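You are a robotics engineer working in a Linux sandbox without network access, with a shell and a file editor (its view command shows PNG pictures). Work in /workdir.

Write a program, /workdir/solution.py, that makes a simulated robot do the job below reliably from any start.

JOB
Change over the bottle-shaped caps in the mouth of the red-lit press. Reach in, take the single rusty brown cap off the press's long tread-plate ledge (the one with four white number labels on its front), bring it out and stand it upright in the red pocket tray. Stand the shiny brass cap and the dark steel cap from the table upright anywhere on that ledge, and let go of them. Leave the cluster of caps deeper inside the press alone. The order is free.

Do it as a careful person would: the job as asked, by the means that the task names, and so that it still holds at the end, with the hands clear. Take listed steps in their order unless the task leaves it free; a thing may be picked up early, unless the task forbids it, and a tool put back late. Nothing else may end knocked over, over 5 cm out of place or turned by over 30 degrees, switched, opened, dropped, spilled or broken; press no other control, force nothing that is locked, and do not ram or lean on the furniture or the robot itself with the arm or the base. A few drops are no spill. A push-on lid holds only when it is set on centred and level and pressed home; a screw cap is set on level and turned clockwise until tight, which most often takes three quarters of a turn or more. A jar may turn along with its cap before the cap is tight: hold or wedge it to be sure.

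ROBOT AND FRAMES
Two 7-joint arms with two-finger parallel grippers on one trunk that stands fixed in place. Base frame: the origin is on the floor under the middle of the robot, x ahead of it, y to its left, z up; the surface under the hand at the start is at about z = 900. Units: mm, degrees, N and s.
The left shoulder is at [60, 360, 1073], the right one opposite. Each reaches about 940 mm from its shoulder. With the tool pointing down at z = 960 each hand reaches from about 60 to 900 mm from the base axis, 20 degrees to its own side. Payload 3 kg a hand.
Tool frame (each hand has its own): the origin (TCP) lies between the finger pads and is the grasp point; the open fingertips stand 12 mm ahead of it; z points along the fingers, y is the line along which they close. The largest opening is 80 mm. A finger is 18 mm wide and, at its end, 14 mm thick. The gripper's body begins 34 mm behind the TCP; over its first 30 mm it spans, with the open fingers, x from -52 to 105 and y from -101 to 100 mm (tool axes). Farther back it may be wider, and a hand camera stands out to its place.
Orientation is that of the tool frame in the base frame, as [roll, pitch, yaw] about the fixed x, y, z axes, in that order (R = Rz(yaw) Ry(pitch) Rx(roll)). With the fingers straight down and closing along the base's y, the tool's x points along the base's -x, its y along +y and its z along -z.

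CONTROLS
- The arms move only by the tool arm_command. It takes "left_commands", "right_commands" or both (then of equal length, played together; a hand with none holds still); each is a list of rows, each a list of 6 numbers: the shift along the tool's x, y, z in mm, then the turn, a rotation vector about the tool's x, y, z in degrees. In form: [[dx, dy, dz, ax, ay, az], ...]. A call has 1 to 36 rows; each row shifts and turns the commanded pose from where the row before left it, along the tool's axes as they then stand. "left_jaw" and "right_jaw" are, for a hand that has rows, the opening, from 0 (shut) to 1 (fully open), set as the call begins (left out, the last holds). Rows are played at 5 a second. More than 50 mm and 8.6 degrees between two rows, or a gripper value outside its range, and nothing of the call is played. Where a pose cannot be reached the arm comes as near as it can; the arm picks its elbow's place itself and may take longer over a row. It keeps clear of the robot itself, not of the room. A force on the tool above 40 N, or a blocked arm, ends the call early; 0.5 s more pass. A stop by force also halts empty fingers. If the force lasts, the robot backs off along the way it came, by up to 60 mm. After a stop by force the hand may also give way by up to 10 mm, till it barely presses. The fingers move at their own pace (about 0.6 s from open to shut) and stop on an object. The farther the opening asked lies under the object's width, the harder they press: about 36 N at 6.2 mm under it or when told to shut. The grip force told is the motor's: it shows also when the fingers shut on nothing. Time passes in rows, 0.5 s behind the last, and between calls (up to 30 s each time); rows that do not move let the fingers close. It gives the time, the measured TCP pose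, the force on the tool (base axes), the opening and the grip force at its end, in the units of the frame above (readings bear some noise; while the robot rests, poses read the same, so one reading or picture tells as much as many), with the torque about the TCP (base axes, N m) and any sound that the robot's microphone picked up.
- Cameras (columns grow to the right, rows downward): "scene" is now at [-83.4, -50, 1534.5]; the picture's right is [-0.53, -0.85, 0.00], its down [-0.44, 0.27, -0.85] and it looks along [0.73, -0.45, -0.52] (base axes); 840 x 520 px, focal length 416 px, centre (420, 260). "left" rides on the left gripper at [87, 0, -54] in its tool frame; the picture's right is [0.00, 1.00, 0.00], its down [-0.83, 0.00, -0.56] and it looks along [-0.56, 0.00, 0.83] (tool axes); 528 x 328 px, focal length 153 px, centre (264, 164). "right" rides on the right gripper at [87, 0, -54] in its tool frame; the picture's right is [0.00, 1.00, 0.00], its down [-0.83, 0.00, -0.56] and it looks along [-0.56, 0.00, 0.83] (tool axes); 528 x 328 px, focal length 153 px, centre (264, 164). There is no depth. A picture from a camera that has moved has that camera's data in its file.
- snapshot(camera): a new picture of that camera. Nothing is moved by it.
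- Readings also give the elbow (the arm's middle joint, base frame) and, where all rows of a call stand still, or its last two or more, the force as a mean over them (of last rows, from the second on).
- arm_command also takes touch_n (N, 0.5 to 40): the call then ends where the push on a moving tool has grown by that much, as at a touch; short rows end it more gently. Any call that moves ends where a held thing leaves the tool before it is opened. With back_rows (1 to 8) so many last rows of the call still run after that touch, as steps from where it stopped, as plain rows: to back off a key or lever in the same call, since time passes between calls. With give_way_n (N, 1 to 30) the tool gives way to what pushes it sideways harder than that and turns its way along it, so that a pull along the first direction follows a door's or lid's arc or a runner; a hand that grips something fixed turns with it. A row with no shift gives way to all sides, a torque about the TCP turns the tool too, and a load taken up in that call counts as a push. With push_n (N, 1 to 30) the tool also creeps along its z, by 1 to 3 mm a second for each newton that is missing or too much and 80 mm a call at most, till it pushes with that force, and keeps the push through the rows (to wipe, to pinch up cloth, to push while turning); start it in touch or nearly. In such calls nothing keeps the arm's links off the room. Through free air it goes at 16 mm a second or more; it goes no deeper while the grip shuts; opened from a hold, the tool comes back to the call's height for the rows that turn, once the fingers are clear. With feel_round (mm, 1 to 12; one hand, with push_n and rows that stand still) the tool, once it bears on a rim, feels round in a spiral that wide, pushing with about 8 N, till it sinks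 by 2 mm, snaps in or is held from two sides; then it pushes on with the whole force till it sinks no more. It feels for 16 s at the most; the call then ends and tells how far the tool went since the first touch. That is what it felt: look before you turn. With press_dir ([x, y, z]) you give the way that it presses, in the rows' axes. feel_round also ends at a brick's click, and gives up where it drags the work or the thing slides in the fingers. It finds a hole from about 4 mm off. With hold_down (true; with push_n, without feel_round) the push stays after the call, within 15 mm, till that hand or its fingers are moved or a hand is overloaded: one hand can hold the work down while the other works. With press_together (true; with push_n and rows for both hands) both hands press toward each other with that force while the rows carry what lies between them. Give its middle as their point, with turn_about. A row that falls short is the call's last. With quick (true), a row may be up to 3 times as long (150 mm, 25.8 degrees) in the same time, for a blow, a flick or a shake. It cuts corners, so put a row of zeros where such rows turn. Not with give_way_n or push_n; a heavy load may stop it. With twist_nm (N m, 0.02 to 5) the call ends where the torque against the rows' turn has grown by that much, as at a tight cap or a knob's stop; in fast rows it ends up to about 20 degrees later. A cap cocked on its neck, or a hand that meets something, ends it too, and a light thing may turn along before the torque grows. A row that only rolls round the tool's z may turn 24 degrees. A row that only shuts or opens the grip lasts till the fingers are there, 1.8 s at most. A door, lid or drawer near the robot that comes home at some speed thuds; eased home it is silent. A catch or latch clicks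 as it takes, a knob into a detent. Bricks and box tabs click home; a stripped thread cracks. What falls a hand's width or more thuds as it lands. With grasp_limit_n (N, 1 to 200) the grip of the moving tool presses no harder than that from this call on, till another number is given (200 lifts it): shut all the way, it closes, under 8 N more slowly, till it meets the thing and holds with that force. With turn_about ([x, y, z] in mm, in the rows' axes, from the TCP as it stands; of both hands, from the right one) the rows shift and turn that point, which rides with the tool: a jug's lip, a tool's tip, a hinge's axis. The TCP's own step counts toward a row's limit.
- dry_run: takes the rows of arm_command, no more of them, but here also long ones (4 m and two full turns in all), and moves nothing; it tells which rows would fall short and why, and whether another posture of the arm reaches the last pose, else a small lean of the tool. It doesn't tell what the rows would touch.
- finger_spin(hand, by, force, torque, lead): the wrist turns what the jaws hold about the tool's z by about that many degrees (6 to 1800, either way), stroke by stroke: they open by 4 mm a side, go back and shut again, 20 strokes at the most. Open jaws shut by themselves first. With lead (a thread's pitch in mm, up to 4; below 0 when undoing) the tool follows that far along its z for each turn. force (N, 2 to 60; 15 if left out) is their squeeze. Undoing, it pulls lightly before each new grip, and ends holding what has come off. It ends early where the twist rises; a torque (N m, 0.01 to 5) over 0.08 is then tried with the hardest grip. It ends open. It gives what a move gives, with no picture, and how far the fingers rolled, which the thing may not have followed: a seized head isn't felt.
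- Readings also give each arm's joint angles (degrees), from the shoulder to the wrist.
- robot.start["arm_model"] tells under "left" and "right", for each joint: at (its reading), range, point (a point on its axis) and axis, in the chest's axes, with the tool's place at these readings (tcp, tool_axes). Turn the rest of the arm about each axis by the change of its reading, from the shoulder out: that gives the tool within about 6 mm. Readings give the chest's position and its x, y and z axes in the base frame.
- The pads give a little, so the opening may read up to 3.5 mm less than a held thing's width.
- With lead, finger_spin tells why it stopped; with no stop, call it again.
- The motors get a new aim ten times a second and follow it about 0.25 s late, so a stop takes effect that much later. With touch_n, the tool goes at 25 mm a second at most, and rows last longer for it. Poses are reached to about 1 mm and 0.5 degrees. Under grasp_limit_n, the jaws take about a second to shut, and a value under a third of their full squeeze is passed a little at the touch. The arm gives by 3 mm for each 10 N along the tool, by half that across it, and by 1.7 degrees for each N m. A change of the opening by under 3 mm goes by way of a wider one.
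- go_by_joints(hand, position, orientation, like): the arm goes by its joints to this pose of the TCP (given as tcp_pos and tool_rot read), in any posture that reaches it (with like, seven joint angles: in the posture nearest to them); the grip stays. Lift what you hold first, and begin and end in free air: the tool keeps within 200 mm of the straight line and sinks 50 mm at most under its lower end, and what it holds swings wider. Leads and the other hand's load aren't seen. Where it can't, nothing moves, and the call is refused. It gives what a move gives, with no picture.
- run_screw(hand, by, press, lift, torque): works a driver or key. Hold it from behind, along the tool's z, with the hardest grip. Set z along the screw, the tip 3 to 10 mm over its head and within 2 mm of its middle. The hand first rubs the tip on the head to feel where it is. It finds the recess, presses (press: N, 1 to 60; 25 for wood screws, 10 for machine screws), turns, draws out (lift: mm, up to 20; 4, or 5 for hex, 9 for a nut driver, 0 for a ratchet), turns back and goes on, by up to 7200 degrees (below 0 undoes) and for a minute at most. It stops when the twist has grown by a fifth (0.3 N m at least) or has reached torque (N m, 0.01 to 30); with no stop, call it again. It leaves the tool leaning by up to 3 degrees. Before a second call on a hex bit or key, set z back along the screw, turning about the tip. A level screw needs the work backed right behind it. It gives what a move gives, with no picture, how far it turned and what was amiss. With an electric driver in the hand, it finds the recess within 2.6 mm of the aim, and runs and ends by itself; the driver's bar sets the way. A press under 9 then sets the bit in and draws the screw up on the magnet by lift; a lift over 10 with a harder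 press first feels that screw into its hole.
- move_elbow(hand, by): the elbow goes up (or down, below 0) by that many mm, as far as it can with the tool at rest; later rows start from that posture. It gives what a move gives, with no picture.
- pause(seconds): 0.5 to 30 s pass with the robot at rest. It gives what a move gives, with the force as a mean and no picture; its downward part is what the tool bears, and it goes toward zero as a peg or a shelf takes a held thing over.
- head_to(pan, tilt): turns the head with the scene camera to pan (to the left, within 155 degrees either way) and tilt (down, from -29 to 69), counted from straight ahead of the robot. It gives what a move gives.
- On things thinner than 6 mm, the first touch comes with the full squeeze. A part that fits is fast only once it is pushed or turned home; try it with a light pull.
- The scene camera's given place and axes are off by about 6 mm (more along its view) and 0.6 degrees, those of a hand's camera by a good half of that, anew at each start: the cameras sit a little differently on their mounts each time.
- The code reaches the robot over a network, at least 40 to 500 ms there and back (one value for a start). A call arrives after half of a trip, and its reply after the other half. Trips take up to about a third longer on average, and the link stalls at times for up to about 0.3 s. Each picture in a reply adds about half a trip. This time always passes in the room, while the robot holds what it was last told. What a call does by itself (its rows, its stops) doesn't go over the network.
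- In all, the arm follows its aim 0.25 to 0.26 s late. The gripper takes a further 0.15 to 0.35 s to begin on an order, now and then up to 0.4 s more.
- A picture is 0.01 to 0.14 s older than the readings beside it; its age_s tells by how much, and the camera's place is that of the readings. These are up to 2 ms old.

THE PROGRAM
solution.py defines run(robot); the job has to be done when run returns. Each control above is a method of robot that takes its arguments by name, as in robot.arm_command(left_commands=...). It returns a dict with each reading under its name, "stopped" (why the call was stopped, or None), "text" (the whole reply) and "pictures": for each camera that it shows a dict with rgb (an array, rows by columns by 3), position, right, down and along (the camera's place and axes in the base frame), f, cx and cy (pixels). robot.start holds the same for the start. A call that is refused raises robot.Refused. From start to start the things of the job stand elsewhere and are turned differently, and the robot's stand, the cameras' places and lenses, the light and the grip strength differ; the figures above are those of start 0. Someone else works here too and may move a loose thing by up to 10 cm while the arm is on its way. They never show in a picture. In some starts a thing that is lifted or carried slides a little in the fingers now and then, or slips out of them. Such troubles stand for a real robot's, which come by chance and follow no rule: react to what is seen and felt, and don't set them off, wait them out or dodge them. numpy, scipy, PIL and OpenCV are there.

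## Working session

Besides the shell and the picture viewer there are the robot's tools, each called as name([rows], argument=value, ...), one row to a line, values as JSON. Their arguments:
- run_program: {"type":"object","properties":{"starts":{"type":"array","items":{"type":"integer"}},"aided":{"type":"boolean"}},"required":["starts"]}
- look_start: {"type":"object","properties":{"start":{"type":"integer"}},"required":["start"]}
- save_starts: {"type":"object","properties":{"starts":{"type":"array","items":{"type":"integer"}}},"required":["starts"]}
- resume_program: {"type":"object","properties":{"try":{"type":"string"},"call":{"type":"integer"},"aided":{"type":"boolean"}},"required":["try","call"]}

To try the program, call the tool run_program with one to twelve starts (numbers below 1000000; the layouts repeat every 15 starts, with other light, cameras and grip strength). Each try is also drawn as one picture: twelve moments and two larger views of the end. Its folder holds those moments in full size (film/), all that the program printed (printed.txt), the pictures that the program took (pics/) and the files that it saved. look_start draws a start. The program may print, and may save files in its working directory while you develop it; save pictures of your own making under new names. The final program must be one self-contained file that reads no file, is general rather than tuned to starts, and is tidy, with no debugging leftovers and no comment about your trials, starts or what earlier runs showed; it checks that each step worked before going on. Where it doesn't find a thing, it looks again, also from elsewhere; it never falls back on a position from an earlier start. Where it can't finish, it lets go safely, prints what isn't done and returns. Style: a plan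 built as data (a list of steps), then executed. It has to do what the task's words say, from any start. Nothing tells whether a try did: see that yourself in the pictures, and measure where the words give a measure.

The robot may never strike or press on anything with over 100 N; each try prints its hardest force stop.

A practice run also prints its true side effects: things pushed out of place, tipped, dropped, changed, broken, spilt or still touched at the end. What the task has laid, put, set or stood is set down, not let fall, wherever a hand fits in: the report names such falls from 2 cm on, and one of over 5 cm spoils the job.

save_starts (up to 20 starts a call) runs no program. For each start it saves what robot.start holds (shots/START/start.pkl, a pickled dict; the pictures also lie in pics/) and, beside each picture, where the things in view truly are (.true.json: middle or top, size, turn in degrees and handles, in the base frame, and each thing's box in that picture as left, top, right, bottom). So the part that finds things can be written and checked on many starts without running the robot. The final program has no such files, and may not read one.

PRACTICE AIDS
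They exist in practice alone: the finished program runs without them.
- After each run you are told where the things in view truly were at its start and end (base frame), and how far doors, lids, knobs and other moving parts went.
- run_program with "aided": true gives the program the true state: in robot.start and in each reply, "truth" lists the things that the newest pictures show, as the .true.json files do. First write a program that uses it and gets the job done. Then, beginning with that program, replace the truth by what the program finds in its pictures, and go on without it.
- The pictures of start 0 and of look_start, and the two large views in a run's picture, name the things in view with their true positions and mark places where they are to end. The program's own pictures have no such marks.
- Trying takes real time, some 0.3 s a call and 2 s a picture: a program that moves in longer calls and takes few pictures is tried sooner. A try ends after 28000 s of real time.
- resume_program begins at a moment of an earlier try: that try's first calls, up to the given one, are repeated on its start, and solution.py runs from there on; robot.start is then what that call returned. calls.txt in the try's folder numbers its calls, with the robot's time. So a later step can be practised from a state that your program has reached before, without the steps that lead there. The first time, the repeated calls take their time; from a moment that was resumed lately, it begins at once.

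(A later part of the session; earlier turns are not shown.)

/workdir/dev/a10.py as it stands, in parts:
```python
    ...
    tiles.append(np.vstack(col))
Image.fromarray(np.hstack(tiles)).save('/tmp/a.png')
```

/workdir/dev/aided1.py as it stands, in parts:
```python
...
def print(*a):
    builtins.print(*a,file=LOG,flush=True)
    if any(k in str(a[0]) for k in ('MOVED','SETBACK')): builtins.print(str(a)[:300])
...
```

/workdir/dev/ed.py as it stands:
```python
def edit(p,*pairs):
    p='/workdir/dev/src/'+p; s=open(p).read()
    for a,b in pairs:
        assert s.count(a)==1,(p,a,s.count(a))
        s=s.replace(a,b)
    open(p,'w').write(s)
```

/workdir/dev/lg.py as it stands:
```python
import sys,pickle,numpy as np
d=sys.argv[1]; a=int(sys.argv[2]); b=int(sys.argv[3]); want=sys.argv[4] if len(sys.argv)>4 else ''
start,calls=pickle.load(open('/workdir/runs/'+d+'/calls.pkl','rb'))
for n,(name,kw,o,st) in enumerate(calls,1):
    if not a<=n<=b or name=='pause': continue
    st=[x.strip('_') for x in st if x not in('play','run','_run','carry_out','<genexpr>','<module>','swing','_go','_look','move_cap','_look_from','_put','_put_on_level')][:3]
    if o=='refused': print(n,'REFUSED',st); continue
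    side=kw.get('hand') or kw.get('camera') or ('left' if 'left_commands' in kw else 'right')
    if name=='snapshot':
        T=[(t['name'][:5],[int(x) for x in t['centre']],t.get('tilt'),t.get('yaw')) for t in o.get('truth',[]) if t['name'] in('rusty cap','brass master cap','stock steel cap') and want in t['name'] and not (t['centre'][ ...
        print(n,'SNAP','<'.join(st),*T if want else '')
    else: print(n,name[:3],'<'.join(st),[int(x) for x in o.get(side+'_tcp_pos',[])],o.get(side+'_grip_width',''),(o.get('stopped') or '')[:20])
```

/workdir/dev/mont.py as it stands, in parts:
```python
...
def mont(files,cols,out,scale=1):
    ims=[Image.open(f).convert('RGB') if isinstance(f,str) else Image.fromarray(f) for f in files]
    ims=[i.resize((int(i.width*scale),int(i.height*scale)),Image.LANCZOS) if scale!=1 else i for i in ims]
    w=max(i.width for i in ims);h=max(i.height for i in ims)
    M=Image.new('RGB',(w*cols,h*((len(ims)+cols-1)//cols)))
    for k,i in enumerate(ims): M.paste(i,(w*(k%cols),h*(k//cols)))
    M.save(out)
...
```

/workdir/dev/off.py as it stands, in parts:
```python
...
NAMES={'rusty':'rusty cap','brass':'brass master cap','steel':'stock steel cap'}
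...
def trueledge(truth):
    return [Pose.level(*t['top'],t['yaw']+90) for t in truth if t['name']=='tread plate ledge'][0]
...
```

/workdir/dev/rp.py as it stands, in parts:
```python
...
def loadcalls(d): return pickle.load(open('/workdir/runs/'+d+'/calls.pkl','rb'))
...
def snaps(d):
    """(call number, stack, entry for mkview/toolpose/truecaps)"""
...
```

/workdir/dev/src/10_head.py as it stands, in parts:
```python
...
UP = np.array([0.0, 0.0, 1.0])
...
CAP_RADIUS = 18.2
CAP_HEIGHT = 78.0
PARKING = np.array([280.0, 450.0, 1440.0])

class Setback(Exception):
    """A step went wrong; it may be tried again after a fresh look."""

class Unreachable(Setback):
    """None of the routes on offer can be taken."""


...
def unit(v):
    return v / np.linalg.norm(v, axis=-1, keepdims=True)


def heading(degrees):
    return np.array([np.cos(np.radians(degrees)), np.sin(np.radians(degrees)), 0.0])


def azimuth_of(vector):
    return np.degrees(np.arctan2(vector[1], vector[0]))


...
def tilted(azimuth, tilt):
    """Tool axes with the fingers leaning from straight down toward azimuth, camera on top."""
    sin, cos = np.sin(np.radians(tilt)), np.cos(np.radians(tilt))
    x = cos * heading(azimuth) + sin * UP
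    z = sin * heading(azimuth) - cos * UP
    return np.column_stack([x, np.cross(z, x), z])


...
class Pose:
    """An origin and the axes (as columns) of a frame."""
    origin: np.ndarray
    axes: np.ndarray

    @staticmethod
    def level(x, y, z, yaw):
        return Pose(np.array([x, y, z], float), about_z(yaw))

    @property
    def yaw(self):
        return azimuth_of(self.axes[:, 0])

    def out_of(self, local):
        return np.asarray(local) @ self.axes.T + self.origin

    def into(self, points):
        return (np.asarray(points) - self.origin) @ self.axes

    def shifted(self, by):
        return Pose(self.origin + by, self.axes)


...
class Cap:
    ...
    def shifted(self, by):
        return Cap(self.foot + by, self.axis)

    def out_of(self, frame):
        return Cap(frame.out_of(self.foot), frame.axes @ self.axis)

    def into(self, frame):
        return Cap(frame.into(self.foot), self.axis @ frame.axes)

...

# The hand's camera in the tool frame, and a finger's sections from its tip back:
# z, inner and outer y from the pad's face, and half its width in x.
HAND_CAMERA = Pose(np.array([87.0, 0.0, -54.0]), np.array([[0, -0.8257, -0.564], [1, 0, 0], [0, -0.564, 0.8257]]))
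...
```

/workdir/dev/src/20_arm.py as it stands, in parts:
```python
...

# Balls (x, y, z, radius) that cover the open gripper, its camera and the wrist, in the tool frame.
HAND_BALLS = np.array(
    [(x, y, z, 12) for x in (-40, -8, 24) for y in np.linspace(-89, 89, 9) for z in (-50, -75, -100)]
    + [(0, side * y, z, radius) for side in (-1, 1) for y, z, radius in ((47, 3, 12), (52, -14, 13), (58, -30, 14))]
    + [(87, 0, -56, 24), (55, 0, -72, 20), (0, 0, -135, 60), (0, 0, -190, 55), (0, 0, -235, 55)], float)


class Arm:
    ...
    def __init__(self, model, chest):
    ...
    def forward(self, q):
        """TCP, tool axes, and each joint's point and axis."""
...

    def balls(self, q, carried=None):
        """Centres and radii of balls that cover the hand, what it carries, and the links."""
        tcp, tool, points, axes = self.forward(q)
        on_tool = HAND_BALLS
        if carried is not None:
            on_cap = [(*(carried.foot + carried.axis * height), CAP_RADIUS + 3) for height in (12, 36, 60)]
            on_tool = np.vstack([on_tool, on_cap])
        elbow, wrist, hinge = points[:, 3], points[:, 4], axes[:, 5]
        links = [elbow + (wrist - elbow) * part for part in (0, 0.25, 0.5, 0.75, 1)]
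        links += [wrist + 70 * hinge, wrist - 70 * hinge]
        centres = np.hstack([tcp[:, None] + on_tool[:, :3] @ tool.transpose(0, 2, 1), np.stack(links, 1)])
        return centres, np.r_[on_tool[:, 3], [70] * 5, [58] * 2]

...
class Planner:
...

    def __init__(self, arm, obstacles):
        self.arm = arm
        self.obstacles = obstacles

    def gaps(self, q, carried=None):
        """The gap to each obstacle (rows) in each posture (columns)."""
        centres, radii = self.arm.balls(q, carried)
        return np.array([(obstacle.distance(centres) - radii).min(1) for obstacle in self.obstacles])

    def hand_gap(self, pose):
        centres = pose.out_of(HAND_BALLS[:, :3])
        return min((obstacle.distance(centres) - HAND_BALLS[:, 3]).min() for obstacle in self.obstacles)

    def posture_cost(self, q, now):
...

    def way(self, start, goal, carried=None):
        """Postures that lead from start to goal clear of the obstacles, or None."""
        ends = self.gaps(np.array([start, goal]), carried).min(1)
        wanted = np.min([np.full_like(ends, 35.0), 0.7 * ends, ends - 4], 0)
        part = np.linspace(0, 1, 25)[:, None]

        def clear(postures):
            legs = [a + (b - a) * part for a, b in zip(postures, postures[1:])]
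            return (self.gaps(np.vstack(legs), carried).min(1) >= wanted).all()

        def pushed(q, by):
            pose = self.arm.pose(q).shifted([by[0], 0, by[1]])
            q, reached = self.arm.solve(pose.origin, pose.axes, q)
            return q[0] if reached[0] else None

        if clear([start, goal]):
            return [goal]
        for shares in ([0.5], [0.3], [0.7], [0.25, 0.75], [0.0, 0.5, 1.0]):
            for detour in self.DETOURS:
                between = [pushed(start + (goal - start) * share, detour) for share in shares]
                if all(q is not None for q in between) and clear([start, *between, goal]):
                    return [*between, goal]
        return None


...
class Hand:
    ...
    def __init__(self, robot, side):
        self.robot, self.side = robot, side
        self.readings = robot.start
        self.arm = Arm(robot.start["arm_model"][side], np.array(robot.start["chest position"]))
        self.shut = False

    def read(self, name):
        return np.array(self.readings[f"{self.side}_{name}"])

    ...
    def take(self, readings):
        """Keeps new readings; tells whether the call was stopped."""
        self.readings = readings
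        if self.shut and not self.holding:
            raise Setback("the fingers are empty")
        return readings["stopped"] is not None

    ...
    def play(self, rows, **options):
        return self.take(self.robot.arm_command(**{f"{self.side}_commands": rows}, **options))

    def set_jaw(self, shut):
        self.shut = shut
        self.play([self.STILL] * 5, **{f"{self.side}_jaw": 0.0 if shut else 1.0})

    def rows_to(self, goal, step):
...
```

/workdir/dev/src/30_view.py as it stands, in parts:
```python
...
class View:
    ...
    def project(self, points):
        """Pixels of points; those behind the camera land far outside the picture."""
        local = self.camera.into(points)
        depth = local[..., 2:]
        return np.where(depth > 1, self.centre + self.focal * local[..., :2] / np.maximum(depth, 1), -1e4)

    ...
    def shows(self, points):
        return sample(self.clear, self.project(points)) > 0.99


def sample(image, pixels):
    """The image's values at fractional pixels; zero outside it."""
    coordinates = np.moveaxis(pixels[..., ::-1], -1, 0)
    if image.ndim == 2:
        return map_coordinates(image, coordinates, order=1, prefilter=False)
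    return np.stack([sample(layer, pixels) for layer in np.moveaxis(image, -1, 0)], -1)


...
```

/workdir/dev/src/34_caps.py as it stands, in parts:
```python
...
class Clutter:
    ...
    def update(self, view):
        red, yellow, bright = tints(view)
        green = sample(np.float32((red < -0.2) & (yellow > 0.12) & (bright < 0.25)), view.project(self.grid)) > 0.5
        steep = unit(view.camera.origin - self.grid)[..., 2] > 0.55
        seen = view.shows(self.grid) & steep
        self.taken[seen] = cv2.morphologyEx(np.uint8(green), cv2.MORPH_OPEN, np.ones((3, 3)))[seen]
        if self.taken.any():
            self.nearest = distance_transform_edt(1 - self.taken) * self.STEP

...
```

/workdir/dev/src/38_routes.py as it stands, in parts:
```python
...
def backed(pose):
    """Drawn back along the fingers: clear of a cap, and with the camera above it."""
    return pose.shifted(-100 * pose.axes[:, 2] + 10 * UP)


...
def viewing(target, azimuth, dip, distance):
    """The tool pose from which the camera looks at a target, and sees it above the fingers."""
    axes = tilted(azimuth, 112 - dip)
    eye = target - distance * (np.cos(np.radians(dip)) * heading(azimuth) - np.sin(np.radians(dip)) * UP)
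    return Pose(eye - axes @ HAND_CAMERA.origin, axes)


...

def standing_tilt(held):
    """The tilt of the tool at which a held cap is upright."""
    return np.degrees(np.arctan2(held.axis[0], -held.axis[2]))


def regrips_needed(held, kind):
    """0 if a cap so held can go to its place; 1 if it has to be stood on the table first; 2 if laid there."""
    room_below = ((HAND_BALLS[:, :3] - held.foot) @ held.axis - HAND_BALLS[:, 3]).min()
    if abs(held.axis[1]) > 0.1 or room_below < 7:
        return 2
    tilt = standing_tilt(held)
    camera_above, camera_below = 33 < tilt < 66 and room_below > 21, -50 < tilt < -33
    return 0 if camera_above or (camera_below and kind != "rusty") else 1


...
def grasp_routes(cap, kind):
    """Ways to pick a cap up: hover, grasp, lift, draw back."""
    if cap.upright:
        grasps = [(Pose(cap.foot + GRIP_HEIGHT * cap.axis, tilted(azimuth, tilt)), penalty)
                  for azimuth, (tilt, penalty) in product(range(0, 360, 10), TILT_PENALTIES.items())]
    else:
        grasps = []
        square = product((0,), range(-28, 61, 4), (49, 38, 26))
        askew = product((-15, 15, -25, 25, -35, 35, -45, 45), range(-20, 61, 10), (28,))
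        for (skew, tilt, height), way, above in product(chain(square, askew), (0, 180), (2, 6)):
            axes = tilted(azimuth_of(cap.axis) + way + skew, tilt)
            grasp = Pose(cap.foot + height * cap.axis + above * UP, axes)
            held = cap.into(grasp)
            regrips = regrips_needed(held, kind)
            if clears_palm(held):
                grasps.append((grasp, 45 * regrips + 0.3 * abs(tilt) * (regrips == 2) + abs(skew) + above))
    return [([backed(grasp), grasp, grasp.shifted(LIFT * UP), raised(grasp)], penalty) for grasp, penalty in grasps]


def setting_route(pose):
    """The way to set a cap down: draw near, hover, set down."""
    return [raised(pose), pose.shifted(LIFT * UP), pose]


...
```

```bash
cd /workdir/dev; cat > drops.py <<'E'
exec(open('/workdir/dev/rp.py').read())
def axes_of(t):
    if t['tilt']<3: return UP
    s=np.sin(np.radians(t['tilt'])); return s*heading(t['yaw']+90)+np.cos(np.radians(t['tilt']))*UP
for d in sys.argv[1:]:
    start,calls=loadcalls(d); T={}; print(d); cur=None; ld=trueledge(start['truth']); last=start; lost=None
    for n,(name,kw,o,st) in enumerate(calls,1):
        if o=='refused': continue
        if 'right_tcp_pos' in o: last=o
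        for t in o.get('truth',[]):
            if t['name'] in NAMES.values() and not (t['centre'][0]>1000 and t['centre'][2]<1100):
                T[t['name']]=t
                if lost==t['name']: print('       landed at ledge+',(t['centre']-ld.origin).round()[:2],'z',t['centre'][2],'tilt',t['tilt'],'yaw',t['yaw']); lost=None
                if cur and cur[2]==t['name']:
                    s=cur[0]; tool=Pose(np.array(last[s+'_tcp_pos']),Rotation.from_euler('xyz',last[s+'_tool_rot'],degrees=True).as_matrix())
                    m=tool.into(t['centre'])
                    if np.linalg.norm(m-cur[3])>3.5: print(f'[slid@{n}',(m-cur[3]).round(),'tilt',t['tilt'],end='] '); cur[3]=m
        for s in('left','right'):
            if kw.get(s+'_jaw')==0.0 and not cur:
                tool=Pose(np.array(o[s+'_tcp_pos']),Rotation.from_euler('xyz',o[s+'_tool_rot'],degrees=True).as_matrix())
                t=min(T.values(),key=lambda t:np.linalg.norm(tool.origin-t['centre']))
                cur=[s,o['clock'],t['name'],tool.into(t['centre'])]
                print(' ',n,t['name'][:5],'tilt',t['tilt'],'mid',cur[3].round(),'tooltilt',round(np.degrees(np.arccos(-tool.axes[2,2]))),'w',o[s+'_grip_width'],end=' -> ')
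        if cur and cur[0]+'_grip_width' in o:
            if o[cur[0]+'_grip_width']<8: print('LOST %.1fs'%(o['clock']-cur[1]),name[:3],'at ledge+',(o[cur[0]+'_tcp_pos']-ld.origin).round()); lost=cur[2]; cur=None
            elif kw.get(cur[0]+'_jaw')==1.0: print('released %.0fs'%(o['clock']-cur[1]),'z',round(o[cur[0]+'_tcp_pos'][2])); cur=None
E
python drops.py 009_start4 009_start7 009_start9 009_start14 | cut -c1-240
```

```text
009_start4
  27 rusty tilt 0 mid [-5. -0.  4.] tooltilt 45 w 36.2 -> released 29s z 952
  55 stock tilt 0 mid [-6. -0.  3.] tooltilt 45 w 36.3 -> [slid@63 [-223.  -50.  336.] tilt 90] LOST 15.6s go_ at ledge+ [ -93. -245.  155.]
       landed at ledge+ [ -25. -191.] z 918.0 tilt 90 yaw 80.0
  535 brass tilt 0 mid [-3.  0.  4.] tooltilt 45 w 36.4 -> [slid@540 [-115.  151.  215.] tilt 90] LOST 8.7s go_ at ledge+ [-401.  -40.   -1.]
       landed at ledge+ [-543. -103.] z 918.0 tilt 90 yaw -88.0
  557 brass tilt 90 mid [12.  0.  9.] tooltilt 12 w 36.8 -> [slid@562 [-69. -24. 112.] tilt 79] LOST 9.3s go_ at ledge+ [-474.  -22. -103.]
       landed at ledge+ [-397.    2.] z 918.0 tilt 90 yaw 4.0
  580 brass tilt 90 mid [ 0. -0. 10.] tooltilt 52 w 36.6 -> [slid@586 [-3. -0.  2.] tilt 1] released 22s z 1213
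009_start7
  27 rusty tilt 0 mid [-5. -0.  4.] tooltilt 45 w 35.5 -> [slid@29 [-59.   3.  96.] tilt 0] LOST 4.2s arm at ledge+ [ -53. -308.  155.]
       landed at ledge+ [ -30. -319.] z 1205.0 tilt 0 yaw -58.0
  52 rusty tilt 0 mid [-5.  1.  5.] tooltilt 45 w 36.5 -> [slid@54 [  6. -14. 189.] tilt 90] LOST 3.8s arm at ledge+ [-102. -306.  155.]
       landed at ledge+ [  36. -317.] z 1184.0 tilt 90 yaw -98.0
  72 rusty tilt 90 mid [10. -0. 16.] tooltilt 36 w 36.8 -> released 22s z 927
  100 rusty tilt 90 mid [-8.  0.  9.] tooltilt 12 w 36.8 -> [slid@105 [ -57. -110.  111.] tilt 90] LOST 9.2s go_ at ledge+ [-365.   57.  -81.]
       landed at ledge+ [-378.  109.] z 918.0 tilt 90 yaw 63.0
  122 rusty tilt 90 mid [14.  0.  6.] tooltilt 0 w 36.6 -> [slid@124 [-85.  20. 140.] tilt 90] LOST 3.6s arm at ledge+ [-366.  103. -101.]
       landed at ledge+ [-293.   89.] z 918.0 tilt 90 yaw 80.0
  143 rusty tilt 90 mid [-7. -1. 10.] tooltilt 28 w 36.8 -> released 25s z 956
  178 stock tilt 0 mid [-4.  0.  3.] tooltilt 45 w 36.9 -> released 22s z 1210
  201 brass tilt 0 mid [-3. -1.  3.] tooltilt 45 w 36.5 -> [slid@202 [-30.   1.  30.] tilt 0] [slid@206 [-143.  -24.  132.] tilt 112] LOST 8.6s go_ at ledge+ [-282.  -28.  -19.]
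       landed at ledge+ [-311.   73.] z 918.0 tilt 90 yaw -177.0
  224 brass tilt 90 mid [ 2.  0. 10.] tooltilt 52 w 36.7 -> released 22s z 1213
009_start9
  38 rusty tilt 0 mid [-5.  0.  5.] tooltilt 45 w 36.8 -> released 28s z 952
  65 stock tilt 0 mid [-4. -0.  4.] tooltilt 45 w 36.1 -> released 25s z 1211
  89 brass tilt 0 mid [-4. -0.  4.] tooltilt 45 w 36.3 -> [slid@90 [-28.   0.  28.] tilt 0] [slid@94 [6. 0. 5.] tilt 32] [slid@122 [-5. -1.  1.] tilt 3] [slid@125 [-455. -268.   66.] tilt 13] LOST 61.4s go_ at ledge+ [ -79. -122.  170.]
       landed at ledge+ [-488.   97.] z 918.0 tilt 90 yaw -160.0
  154 brass tilt 90 mid [-1.  0. 11.] tooltilt 52 w 36.4 -> [slid@165 [-3. -1.  4.] tilt 0] released 20s z 1214
009_start14
  29 rusty tilt 0 mid [-4. -1.  5.] tooltilt 45 w 36.6 -> released 28s z 951
  57 stock tilt 0 mid [-4. -0.  4.] tooltilt 45 w 36.4 -> [slid@58 [-27.   1.  27.] tilt 1] [slid@62 [-50. -35. 152.] tilt 90] LOST 8.6s go_ at ledge+ [-335.  -92.  -52.]
       landed at ledge+ [-325.  -41.] z 918.0 tilt 90 yaw 122.0
  148 brass tilt 0 mid [-4. -0.  4.] tooltilt 45 w 35.9 -> [slid@149 [-23.   0.  23.] tilt 1] [slid@157 [-3.  1.  4.] tilt 0] [slid@160 [-7.  0.  5.] tilt 1] released 48s z 1256
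  252 stock tilt 90 mid [-9. -8.  2.] tooltilt 0 w 62.7 -> [slid@257 [107. -23. 120.] tilt 57] [slid@258 [ 73. -37.  24.] tilt 90] LOST 9.6s go_ at ledge+ [-416.  -11. -102.]
       landed at ledge+ [-233.  -28.] z 918.0 tilt 90 yaw 61.0
  278 stock tilt 90 mid [-4. -0.  9.] tooltilt 28 w 36.5 -> released 24s z 1214
```

```bash
cd /workdir/dev; python lg.py 009_start9 88 126 brass | cut -c1-130; python lg.py 009_start14 147 172 brass | cut -c1-130;  python lg.py 009_start7 201 206 brass | cut -c1-130; python - <<'E'
exec(open('/workdir/dev/rp.py').read())
s,c=loadcalls('009_start9'); print(c[89][2]['text'][:900]); print(list(c[89][2]['pictures']))
E
```

```text
88 arm glide<pick [341, -233, 944] 80.1 
89 arm set_jaw<pick [341, -232, 944] 36.3 
90 arm glide<pick [340, -233, 984] 14.5 
91 arm glide<pick [405, -196, 1055] 14.5 
93 SNAP check_hold<pick ('brass', [406, -196, 1009], 0, -118.0)
94 go_ hover<put_on_ledge [539, -174, 1219] 14.5 
95 go_ hover<put_on_ledge [776, -221, 1333] 14.5 
97 SNAP check_hold<hover<put_on_ledge ('brass', [779, -221, 1288], 7, 44.0)
98 arm glide<hover<put_on_ledge [839, -210, 1258] 14.5 
99 arm creep<touch_down<put_on_ledge [839, -210, 1252] 14.5 stopped in row 5 (ri
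100 arm glide<put_on_ledge [838, -211, 1258] 14.5 
101 go_ hover<put_on_ledge [776, -221, 1333] 14.5 
103 SNAP check_hold<hover<put_on_ledge ('brass', [780, -221, 1287], 7, 44.0)
104 arm glide<hover<put_on_ledge [836, -209, 1256] 14.5 
105 arm creep<touch_down<put_on_ledge [838, -210, 1252] 14.5 stopped in row 6 (ri
106 arm glide<put_on_ledge [836, -209, 1256] 14.5 
107 go_ hover<put_on_ledge [776, -221, 1332] 14.5 
109 SNAP check_hold<hover<put_on_ledge ('brass', [780, -221, 1287], 7, 44.0)
110 arm glide<hover<put_on_ledge [838, -209, 1256] 14.5 
111 arm creep<touch_down<put_on_ledge [838, -211, 1252] 14.5 stopped in row 5 (ri
112 arm glide<put_on_ledge [838, -210, 1257] 14.5 
113 go_ hover<put_on_ledge [777, -221, 1332] 14.5 
115 SNAP check_hold<hover<put_on_ledge ('brass', [781, -220, 1287], 7, 44.0)
116 arm glide<hover<put_on_ledge [837, -211, 1258] 14.5 
117 arm creep<touch_down<put_on_ledge [838, -211, 1252] 14.5 stopped in row 6 (ri
118 arm glide<put_on_ledge [837, -211, 1258] 14.5 
119 go_ hover<put_on_ledge [777, -220, 1332] 14.5 
121 SNAP check_hold<hover<put_on_ledge ('brass', [779, -220, 1286], 6, 50.0)
122 arm glide<hover<put_on_ledge [836, -212, 1258] 13.8 
123 arm creep<touch_down<put_on_ledge [837, -212, 1255] 13.9 stopped in row 4 (ri
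124 arm glide<put_on_ledge [837, -212, 1257] 13.9 
125 go_ hover<put_on_ledge [775, -222, 1335] 0.1 stopped (right hand)
126 arm set_jaw<recover [775, -222, 1336] 79.9 
147 arm glide<pick [367, -216, 944] 79.6 
148 arm set_jaw<pick [367, -216, 944] 35.9 
149 arm glide<pick [367, -216, 987] 14.1 
150 arm glide<pick [354, -145, 1055] 14.1 
152 SNAP check_hold<pick ('brass', [354, -146, 1016], 0, -6.0)
153 go_ hover<put_on_ledge [571, -144, 1217] 14.1 
154 go_ hover<put_on_ledge [761, -350, 1321] 14.1 
156 SNAP check_hold<hover<put_on_ledge ('brass', [761, -349, 1282], 1, 74.0)
157 arm glide<hover<put_on_ledge [831, -349, 1252] 14.0 
158 arm creep<touch_down<put_on_ledge [832, -349, 1248] 14.0 stopped in row 5 (ri
159 arm glide<put_on_ledge [831, -349, 1253] 14.0 
160 go_ hover<put_on_ledge [760, -349, 1320] 13.7 
162 SNAP check_hold<hover<put_on_ledge ('brass', [761, -350, 1270], 1, 75.0)
163 arm glide<hover<put_on_ledge [830, -350, 1256] 13.6 
164 arm creep<touch_down<put_on_ledge [830, -350, 1256] 13.6 stopped in row 3 (ri
165 arm glide<put_on_ledge [830, -350, 1256] 13.6 
166 go_ hover<put_on_ledge [760, -349, 1321] 13.6 
168 SNAP check_hold<hover<put_on_ledge ('brass', [761, -349, 1270], 0, 75.0)
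169 go_ hover<put_on_ledge [746, -351, 1336] 13.6 
171 SNAP check_hold<hover<put_on_ledge ('brass', [755, -351, 1285], 9, 75.0)
172 go_ hover<put_on_ledge [762, -349, 1371] 13.6 
201 arm set_jaw<pick [289, -296, 943] 36.5 
202 arm glide<pick [289, -296, 986] 14.3 
203 arm glide<pick [335, -242, 1055] 14.3 
205 SNAP check_hold<pick ('brass', [335, -243, 1009], 0, 164.0)
206 go_ hover<put_on_ledge [572, -177, 1147] 0.1 
clock: 146.0
left_tcp_pos: [280.1, 451.2, 1441.2]
left_tool_rot: [-180.0, 0.0, -180.0]
left_wrist_force: [0.3, -0.1, 0.1]
left_mean force: [-0.16, 0.03, -0.15]
left_wrist_torque: [0.01, -0.01, -0.03]
left_grip_width: 80.2
left_grasp_force: 0.0
left_joint angles: [28.0, -43.6, -18.4, 94.5, -15.8, 126.5, 4.9]
left_elbow: [-69.1, 457.0, 1354.9]
right_tcp_pos: [340.2, -233.3, 984.5]
right_tool_rot: [179.6, -45.0, -150.1]
right_wrist_force: [-0.1, 0.8, 1.1]
right_mean force: [-0.15, 0.06, 0.39]
right_wrist_torque: [-0.02, -0.01, 0.05]
right_grip_width: 14.5
right_grasp_force: 32.2
right_joint angles: [10.2, -5.2, 15.6, 138.1, -1.6, 91.9, -4.0]
right_elbow: [104.4, -329.2, 1393.2]
right joints allow a turn about the tool's z of: [120.0, -200.0]
chest position: [-0.2, 0.0, 1072.8]
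chest axes: [[1.0, 0.0, 0.0], [0.0, 1.0, 0.0], [0.0, 0.0, 1.0]]
head pan, tilt: [-22.0, 34.4]
[]
```

```bash
cd /workdir/dev; python lg.py 009_start14 62 80 steel | cut -c1-120;  python lg.py 009_start4 63 80 steel | grep SNAP| cut -c1-120; cat > pics.py <<'E'
exec(open('/workdir/dev/rp.py').read())
ims=[]; S=None
for a in sys.argv[1:]:
    if '_' in a: S={n:e for n,_,e in snaps(a)}; continue
    n=min(k for k in S if k>=int(a))
    im=np.array(list(S[n]['pictures'].values())[0]['rgb'])[...,:3].copy(); cv2.putText(im,str(n),(3,14),0,0.5,(0,255,255),1); ims.append(im)
mont(ims,2 if len(ims)<=4 else 3,'/tmp/a.png',1 if len(ims)<=4 else 0.85)
E
python pics.py 009_start9 93 97 009_start14 171 68 72 009_start4 72
```

```text
62 go_ hover<put_on_ledge [519, -142, 1113] 0.2 stopped (right hand)
63 arm set_jaw<recover [519, -141, 1114] 79.6 
64 go_ search<locate [445, 0, 1159] 79.6 
66 SNAP search<locate ('stock', [530, -91, 918], 90, 122.0)
67 go_ inspect<search<locate [455, -93, 1039] 79.6 
69 SNAP inspect<search<locate ('stock', [530, -91, 918], 90, 122.0)
70 go_ inspect<search<locate [420, -60, 1049] 79.6 
71 go_ inspect<search<locate [424, -7, 965] 79.6 
73 SNAP inspect<search<locate ('stock', [530, -91, 918], 90, 122.0)
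74 go_ inspect<locate [429, -69, 1055] 79.6 
75 go_ inspect<locate [443, -100, 1040] 79.6 
77 SNAP inspect<locate ('stock', [530, -91, 918], 90, 122.0)
78 go_ inspect<locate [424, -7, 965] 79.6 
80 SNAP inspect<locate ('stock', [530, -91, 918], 90, 122.0)
67 SNAP search<locate ('stock', [830, -291, 918], 90, 80.0)
70 SNAP search<locate ('stock', [830, -291, 918], 90, 80.0)
73 SNAP search<locate ('stock', [830, -291, 918], 90, 80.0)
77 SNAP search<locate ('stock', [830, -291, 918], 90, 80.0)
80 SNAP search<locate ('stock', [830, -291, 918], 90, 80.0)
```

View /tmp/a.png

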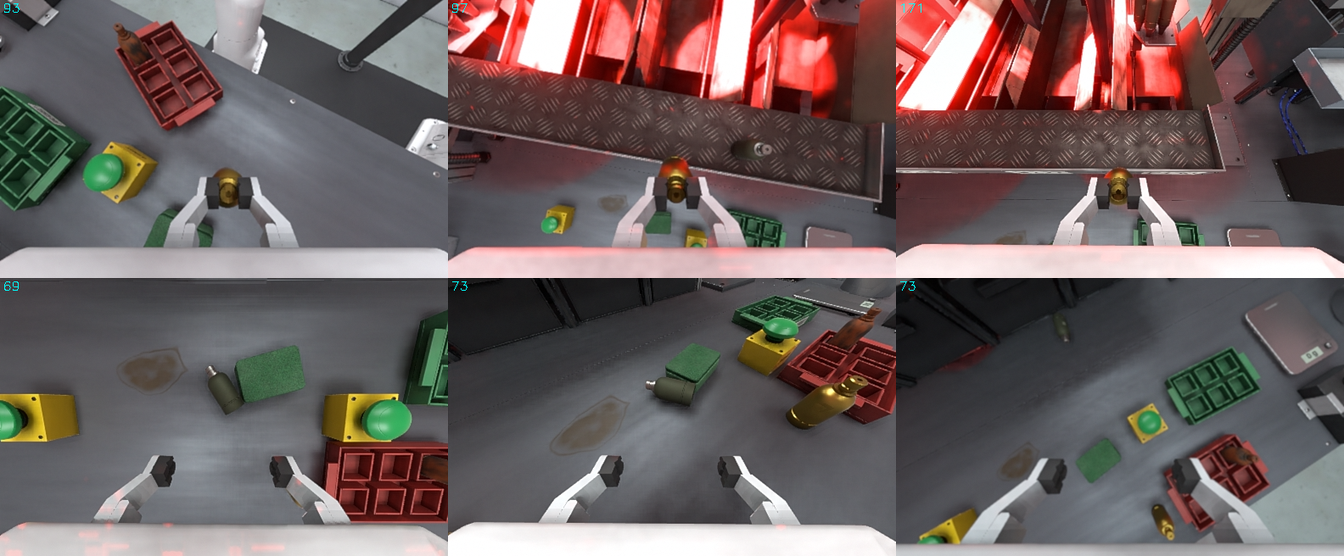

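```bash
cd /workdir/dev
python - <<'E'
exec(open('/workdir/dev/ed.py').read())
edit('10_head.py',
('''class Unreachable(Setback):''','''class Slip(Setback):
    """The cap has moved in the fingers, or has left them."""


class Unreachable(Setback):'''),
("PARKING = ","OPEN, NARROW, SHUT = 80.0, 54.0, 0.0\nPARKING = "))
edit('20_arm.py',
('''# Balls (x, y, z, radius) that cover the open gripper, its camera and the wrist, in the tool frame.
HAND_BALLS = np.array(
    [(x, y, z, 12) for x in (-40, -8, 24) for y in np.linspace(-89, 89, 9) for z in (-50, -75, -100)]
    + [(0, side * y, z, radius) for side in (-1, 1) for y, z, radius in ((47, 3, 12), (52, -14, 13), (58, -30, 14))]
    + [(87, 0, -56, 24), (55, 0, -72, 20), (0, 0, -135, 60), (0, 0, -190, 55), (0, 0, -235, 55)], float)
''','''def hand_balls(opening, held=None):
    """Balls (x, y, z, radius) that cover the gripper, its camera, the wrist and a held cap, in the tool frame."""
    palm = [(x, y, z, 12) for x in (-40, -8, 24) for y in np.linspace(-89, 89, 9) for z in (-50, -75, -100)]
    fingers = [(0, side * (opening / 2 + y), z, radius)
               for side in (-1, 1) for y, z, radius in ((7, 3, 12), (12, -14, 13), (18, -30, 14))]
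    behind = [(87, 0, -56, 24), (55, 0, -72, 20), (0, 0, -135, 60), (0, 0, -190, 55), (0, 0, -235, 55)]
    load = [(*(held.foot + held.axis * height), CAP_RADIUS + 3) for height in (12, 36, 60)] if held else []
    return np.array(palm + fingers + behind + load, float)


OPEN_HAND = hand_balls(OPEN)
'''),
('''    def balls(self, q, carried=None):
        """Centres and radii of balls that cover the hand, what it carries, and the links."""
        tcp, tool, points, axes = self.forward(q)
        on_tool = HAND_BALLS
        if carried is not None:
            on_cap = [(*(carried.foot + carried.axis * height), CAP_RADIUS + 3) for height in (12, 36, 60)]
            on_tool = np.vstack([on_tool, on_cap])
''','''    def balls(self, q, on_tool=OPEN_HAND):
        """Centres and radii of the balls on the tool, and of balls that cover the links."""
        tcp, tool, points, axes = self.forward(q)
'''),
('''    def __init__(self, arm, obstacles):
        self.arm = arm
        self.obstacles = obstacles

    def gaps(self, q, carried=None):''','''    def __init__(self, arm, on_tool, obstacles):
        self.arm, self.on_tool, self.obstacles = arm, on_tool, obstacles

    def gaps(self, q):'''),
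("self.arm.balls(q, carried)","self.arm.balls(q, self.on_tool)"),
('''        centres = pose.out_of(HAND_BALLS[:, :3])
        return min((obstacle.distance(centres) - HAND_BALLS[:, 3]).min() for obstacle in self.obstacles)
''','''        return (room(self.obstacles, pose.out_of(self.on_tool[:, :3])) - self.on_tool[:, 3]).min()
'''),
("def way(self, start, goal, carried=None):","def way(self, start, goal):"),
("self.gaps(np.array([start, goal]), carried)","self.gaps(np.array([start, goal]))"),
("self.gaps(np.vstack(legs), carried)","self.gaps(np.vstack(legs))"),
('''        self.shut = False

''','''        self.gripping = False

'''),
('''    @property
    def holding(self):
        return self.shut and self.read("grip_width") > 8
''','''    @property
    def width(self):
        return float(self.read("grip_width"))

    @property
    def holding(self):
        return self.gripping and self.width > 8
'''),
('''        if self.shut and not self.holding:
            raise Setback("the fingers are empty")''','''        if self.gripping and not self.holding:
            raise Slip("the fingers are empty")'''),
('''    def set_jaw(self, shut):
        self.shut = shut
        self.play([self.STILL] * 5, **{f"{self.side}_jaw": 0.0 if shut else 1.0})
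''','''    def set_jaw(self, opening):
        self.gripping = False
        self.play([self.STILL] * 5, **{f"{self.side}_jaw": opening / OPEN})

    def grip(self):
        self.set_jaw(SHUT)
        if abs(self.width - 2 * CAP_RADIUS) > 5:
            raise Setback("the fingers did not close on the cap's body")
        self.gripping = True
'''))
edit('10_head.py',('''# The hand's camera in the tool frame''','''def room(obstacles, points):
    """How far each point is from the nearest obstacle."""
    return np.min([obstacle.distance(points) for obstacle in obstacles], 0)


# The hand's camera in the tool frame'''))
edit('34_caps.py',
('''        green = sample(np.float32((red < -0.2) & (yellow > 0.12) & (bright < 0.25)), view.project(self.grid)) > 0.5
        steep = unit(view.camera.origin - self.grid)[..., 2] > 0.55
        seen = view.shows(self.grid) & steep
        self.taken[seen] = cv2.morphologyEx(np.uint8(green), cv2.MORPH_OPEN, np.ones((3, 3)))[seen]
''','''        green = (red < -0.2) & (yellow > 0.12) & (bright < 0.25)
        bare = (np.abs(red) < 0.1) & (np.abs(yellow) < 0.08)
        seen = view.shows(self.grid) & (unit(view.camera.origin - self.grid)[..., 2] > 0.55)
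        for colour, taken in ((bare, 0), (green, 1)):
            cells = np.uint8(sample(np.float32(colour), view.project(self.grid)) > 0.5)
            self.taken[seen & (cv2.morphologyEx(cells, cv2.MORPH_OPEN, np.ones((3, 3))) > 0)] = taken
'''))
edit('38_routes.py',
('''def standing_tilt(held):''','''def close_view_routes(target, obstacles, azimuth, dip):
    """Views from all round that have a free line of sight; those from an azimuth and a dip are best."""
    offers = []
    for turn, slope, distance in product(range(-180, 180, 20), (85, 70, 60, 50, 40, 30), (210, 290)):
        pose = viewing(target, azimuth + turn, slope, distance)
        sight = target + np.linspace(0.25, 1, 12)[:, None] * (pose.out_of(HAND_CAMERA.origin) - target)
        if room(obstacles, sight).min() > 15:
            offers.append(([pose], 0.1 * abs(turn) + 0.8 * abs(slope - dip) + 0.2 * distance))
    return offers


def grip_height(held):
    return -held.foot @ held.axis


def standing_tilt(held):'''),
("((HAND_BALLS[:, :3] - held.foot) @ held.axis - HAND_BALLS[:, 3])","((OPEN_HAND[:, :3] - held.foot) @ held.axis - OPEN_HAND[:, 3])"),
('''    return 0 if camera_above or (camera_below and kind != "rusty") else 1
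''','''    if kind == "rusty":     # it goes into a pocket only if it sits firmly and the camera sees its top
        return 0 if camera_above and grip_height(held) < 60 else 1
    return 0 if camera_above or camera_below else 1
'''),
("range(-28, 61, 4), (49, 38, 26))","range(-28, 61, 4), (49, 38, 26, 14))"),
("abs(skew) + above))","abs(skew) + above + 9 * (height < 20)))"),
('''def setting_route(pose):''','''def nudge_routes(cap, obstacles, toward):
    """Ways to push a lying cap into the open with shut fingers: hover, beside it, pushed, drawn back."""
    routes = []
    outline = cap.foot + np.outer((10, 30, 50), cap.axis) + 5 * UP
    across = heading(azimuth_of(cap.axis) + 90)
    for turn, length in product((0, 90, 180, 270), (35, 60, 90, 130)):
        azimuth = azimuth_of(cap.axis) + turn
        push = length * heading(azimuth)
        passing = room(obstacles, outline + np.linspace(0, 1, 8)[:, None, None] * push).min(1)
        if passing.min() < min(passing[0] - 3, CAP_RADIUS):
            continue
        finger_room = room(obstacles, cap.middle + push + np.outer((-35, 35), across) + 15 * UP).min()
        penalty = 0.1 * length + 2 * max(30 - finger_room, 0) + 0.1 * np.linalg.norm(cap.middle + push - toward)
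        beside = cap.middle + 2 * UP - (22 + (CAP_RADIUS if turn % 180 else CAP_HEIGHT / 2)) * heading(azimuth)
        for lean, tilt in [(0, 0), (0, 20), (0, 45), (180, 0), (180, -20), (90, 0), (90, 35), (-90, 0), (-90, 35)]:
            start = Pose(beside, tilted(azimuth + lean, tilt))
            end = start.shifted(push + 8 * heading(azimuth))
            routes.append(([backed(start), start, end, backed(end.shifted(-15 * heading(azimuth)))], penalty))
    return routes


def setting_route(pose):'''))
E
sed -n 78,140p src/40_job.py
```

```text
        return ([(self.ledge.out_of([-20, y, 0]), 0, 75, 260) for y in (-330, -50, 230)]
                + [(self.ledge.out_of([-500, y, table]), 180, 88, 330) for y in (-480, -200, 80, 330)]
                + [(self.ledge.out_of([-250, y, table]), 0, 70, 380) for y in (-550, -250, 50, 300)])


# ----------------------------------------------------------------- the job

class Job:
    """The robot at work. Each public method is a step of the plan and raises Setback if it fails."""
    HEAD_AIMS = [(0, 30), (-30, 30), (30, 30), (-15, 45), (15, 45), (-55, 35), (55, 35)]
    TRAY_VIEWS = [(180, 88, 330), (110, 85, 210), (250, 85, 210), (180, 65, 190)]
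    POCKET_TRIES = (0.0, 2.5, -2.5, 5.0, -5.0)

    def __init__(self, robot):
        self.robot = robot
        self.hands = [Hand(robot, side) for side in ("left", "right")]
        self.hand = self.idle = self.cell = None
        self.lens = {}
        self.kind = self.held = None
        self.doubt = False

    # ---- moving and looking

    def _planner(self, but, extra=()):
        robot = self.idle.arm.as_boxes(self.idle.joints) + [hand.arm.pedestal() for hand in self.hands]
        return Planner(self.hand.arm, self.cell.obstacles(but) + robot + list(extra))

    def _go(self, offers):
        """Goes to the beginning of the best of some (route, penalty), and returns that route."""
        planner = self._planner(self.kind)
        traveller = self._planner(self.kind if self.held else None, self.cell.spaces())
        for route, posture in islice(planner.choices(offers, self.hand.joints), 24):
            way = traveller.way(self.hand.joints, posture, self.held)
            if way and all(self.hand.swing(q) for q in way):
                return route
        raise Unreachable("the arm finds no way there")

    def _look(self):
        self.hand.rest()
        picture = self.robot.snapshot(camera=self.hand.side)["pictures"][self.hand.side]
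        view = View(picture, self.hand.read("grip_width"), **self.lens)
        view.mark_press(self.cell.ledge)
        return view

    def _look_from(self, offers):
        self._go(offers)
        view = self._look()
        if self.lens:
            self.cell.notice(view, but=self.kind)
        return view

    def _head_views(self):
        for pan, tilt in self.HEAD_AIMS:
            self.robot.head_to(pan=pan, tilt=tilt)
            yield View(self.robot.snapshot(camera="scene")["pictures"]["scene"])

    def _see_tray(self, view):
        tray = find_tray(view, self.cell.tray)
        if tray is None:
            raise Setback("the tray is not where it was")
        self.cell.tray = tray

    # ---- steps that get to know the cell
```

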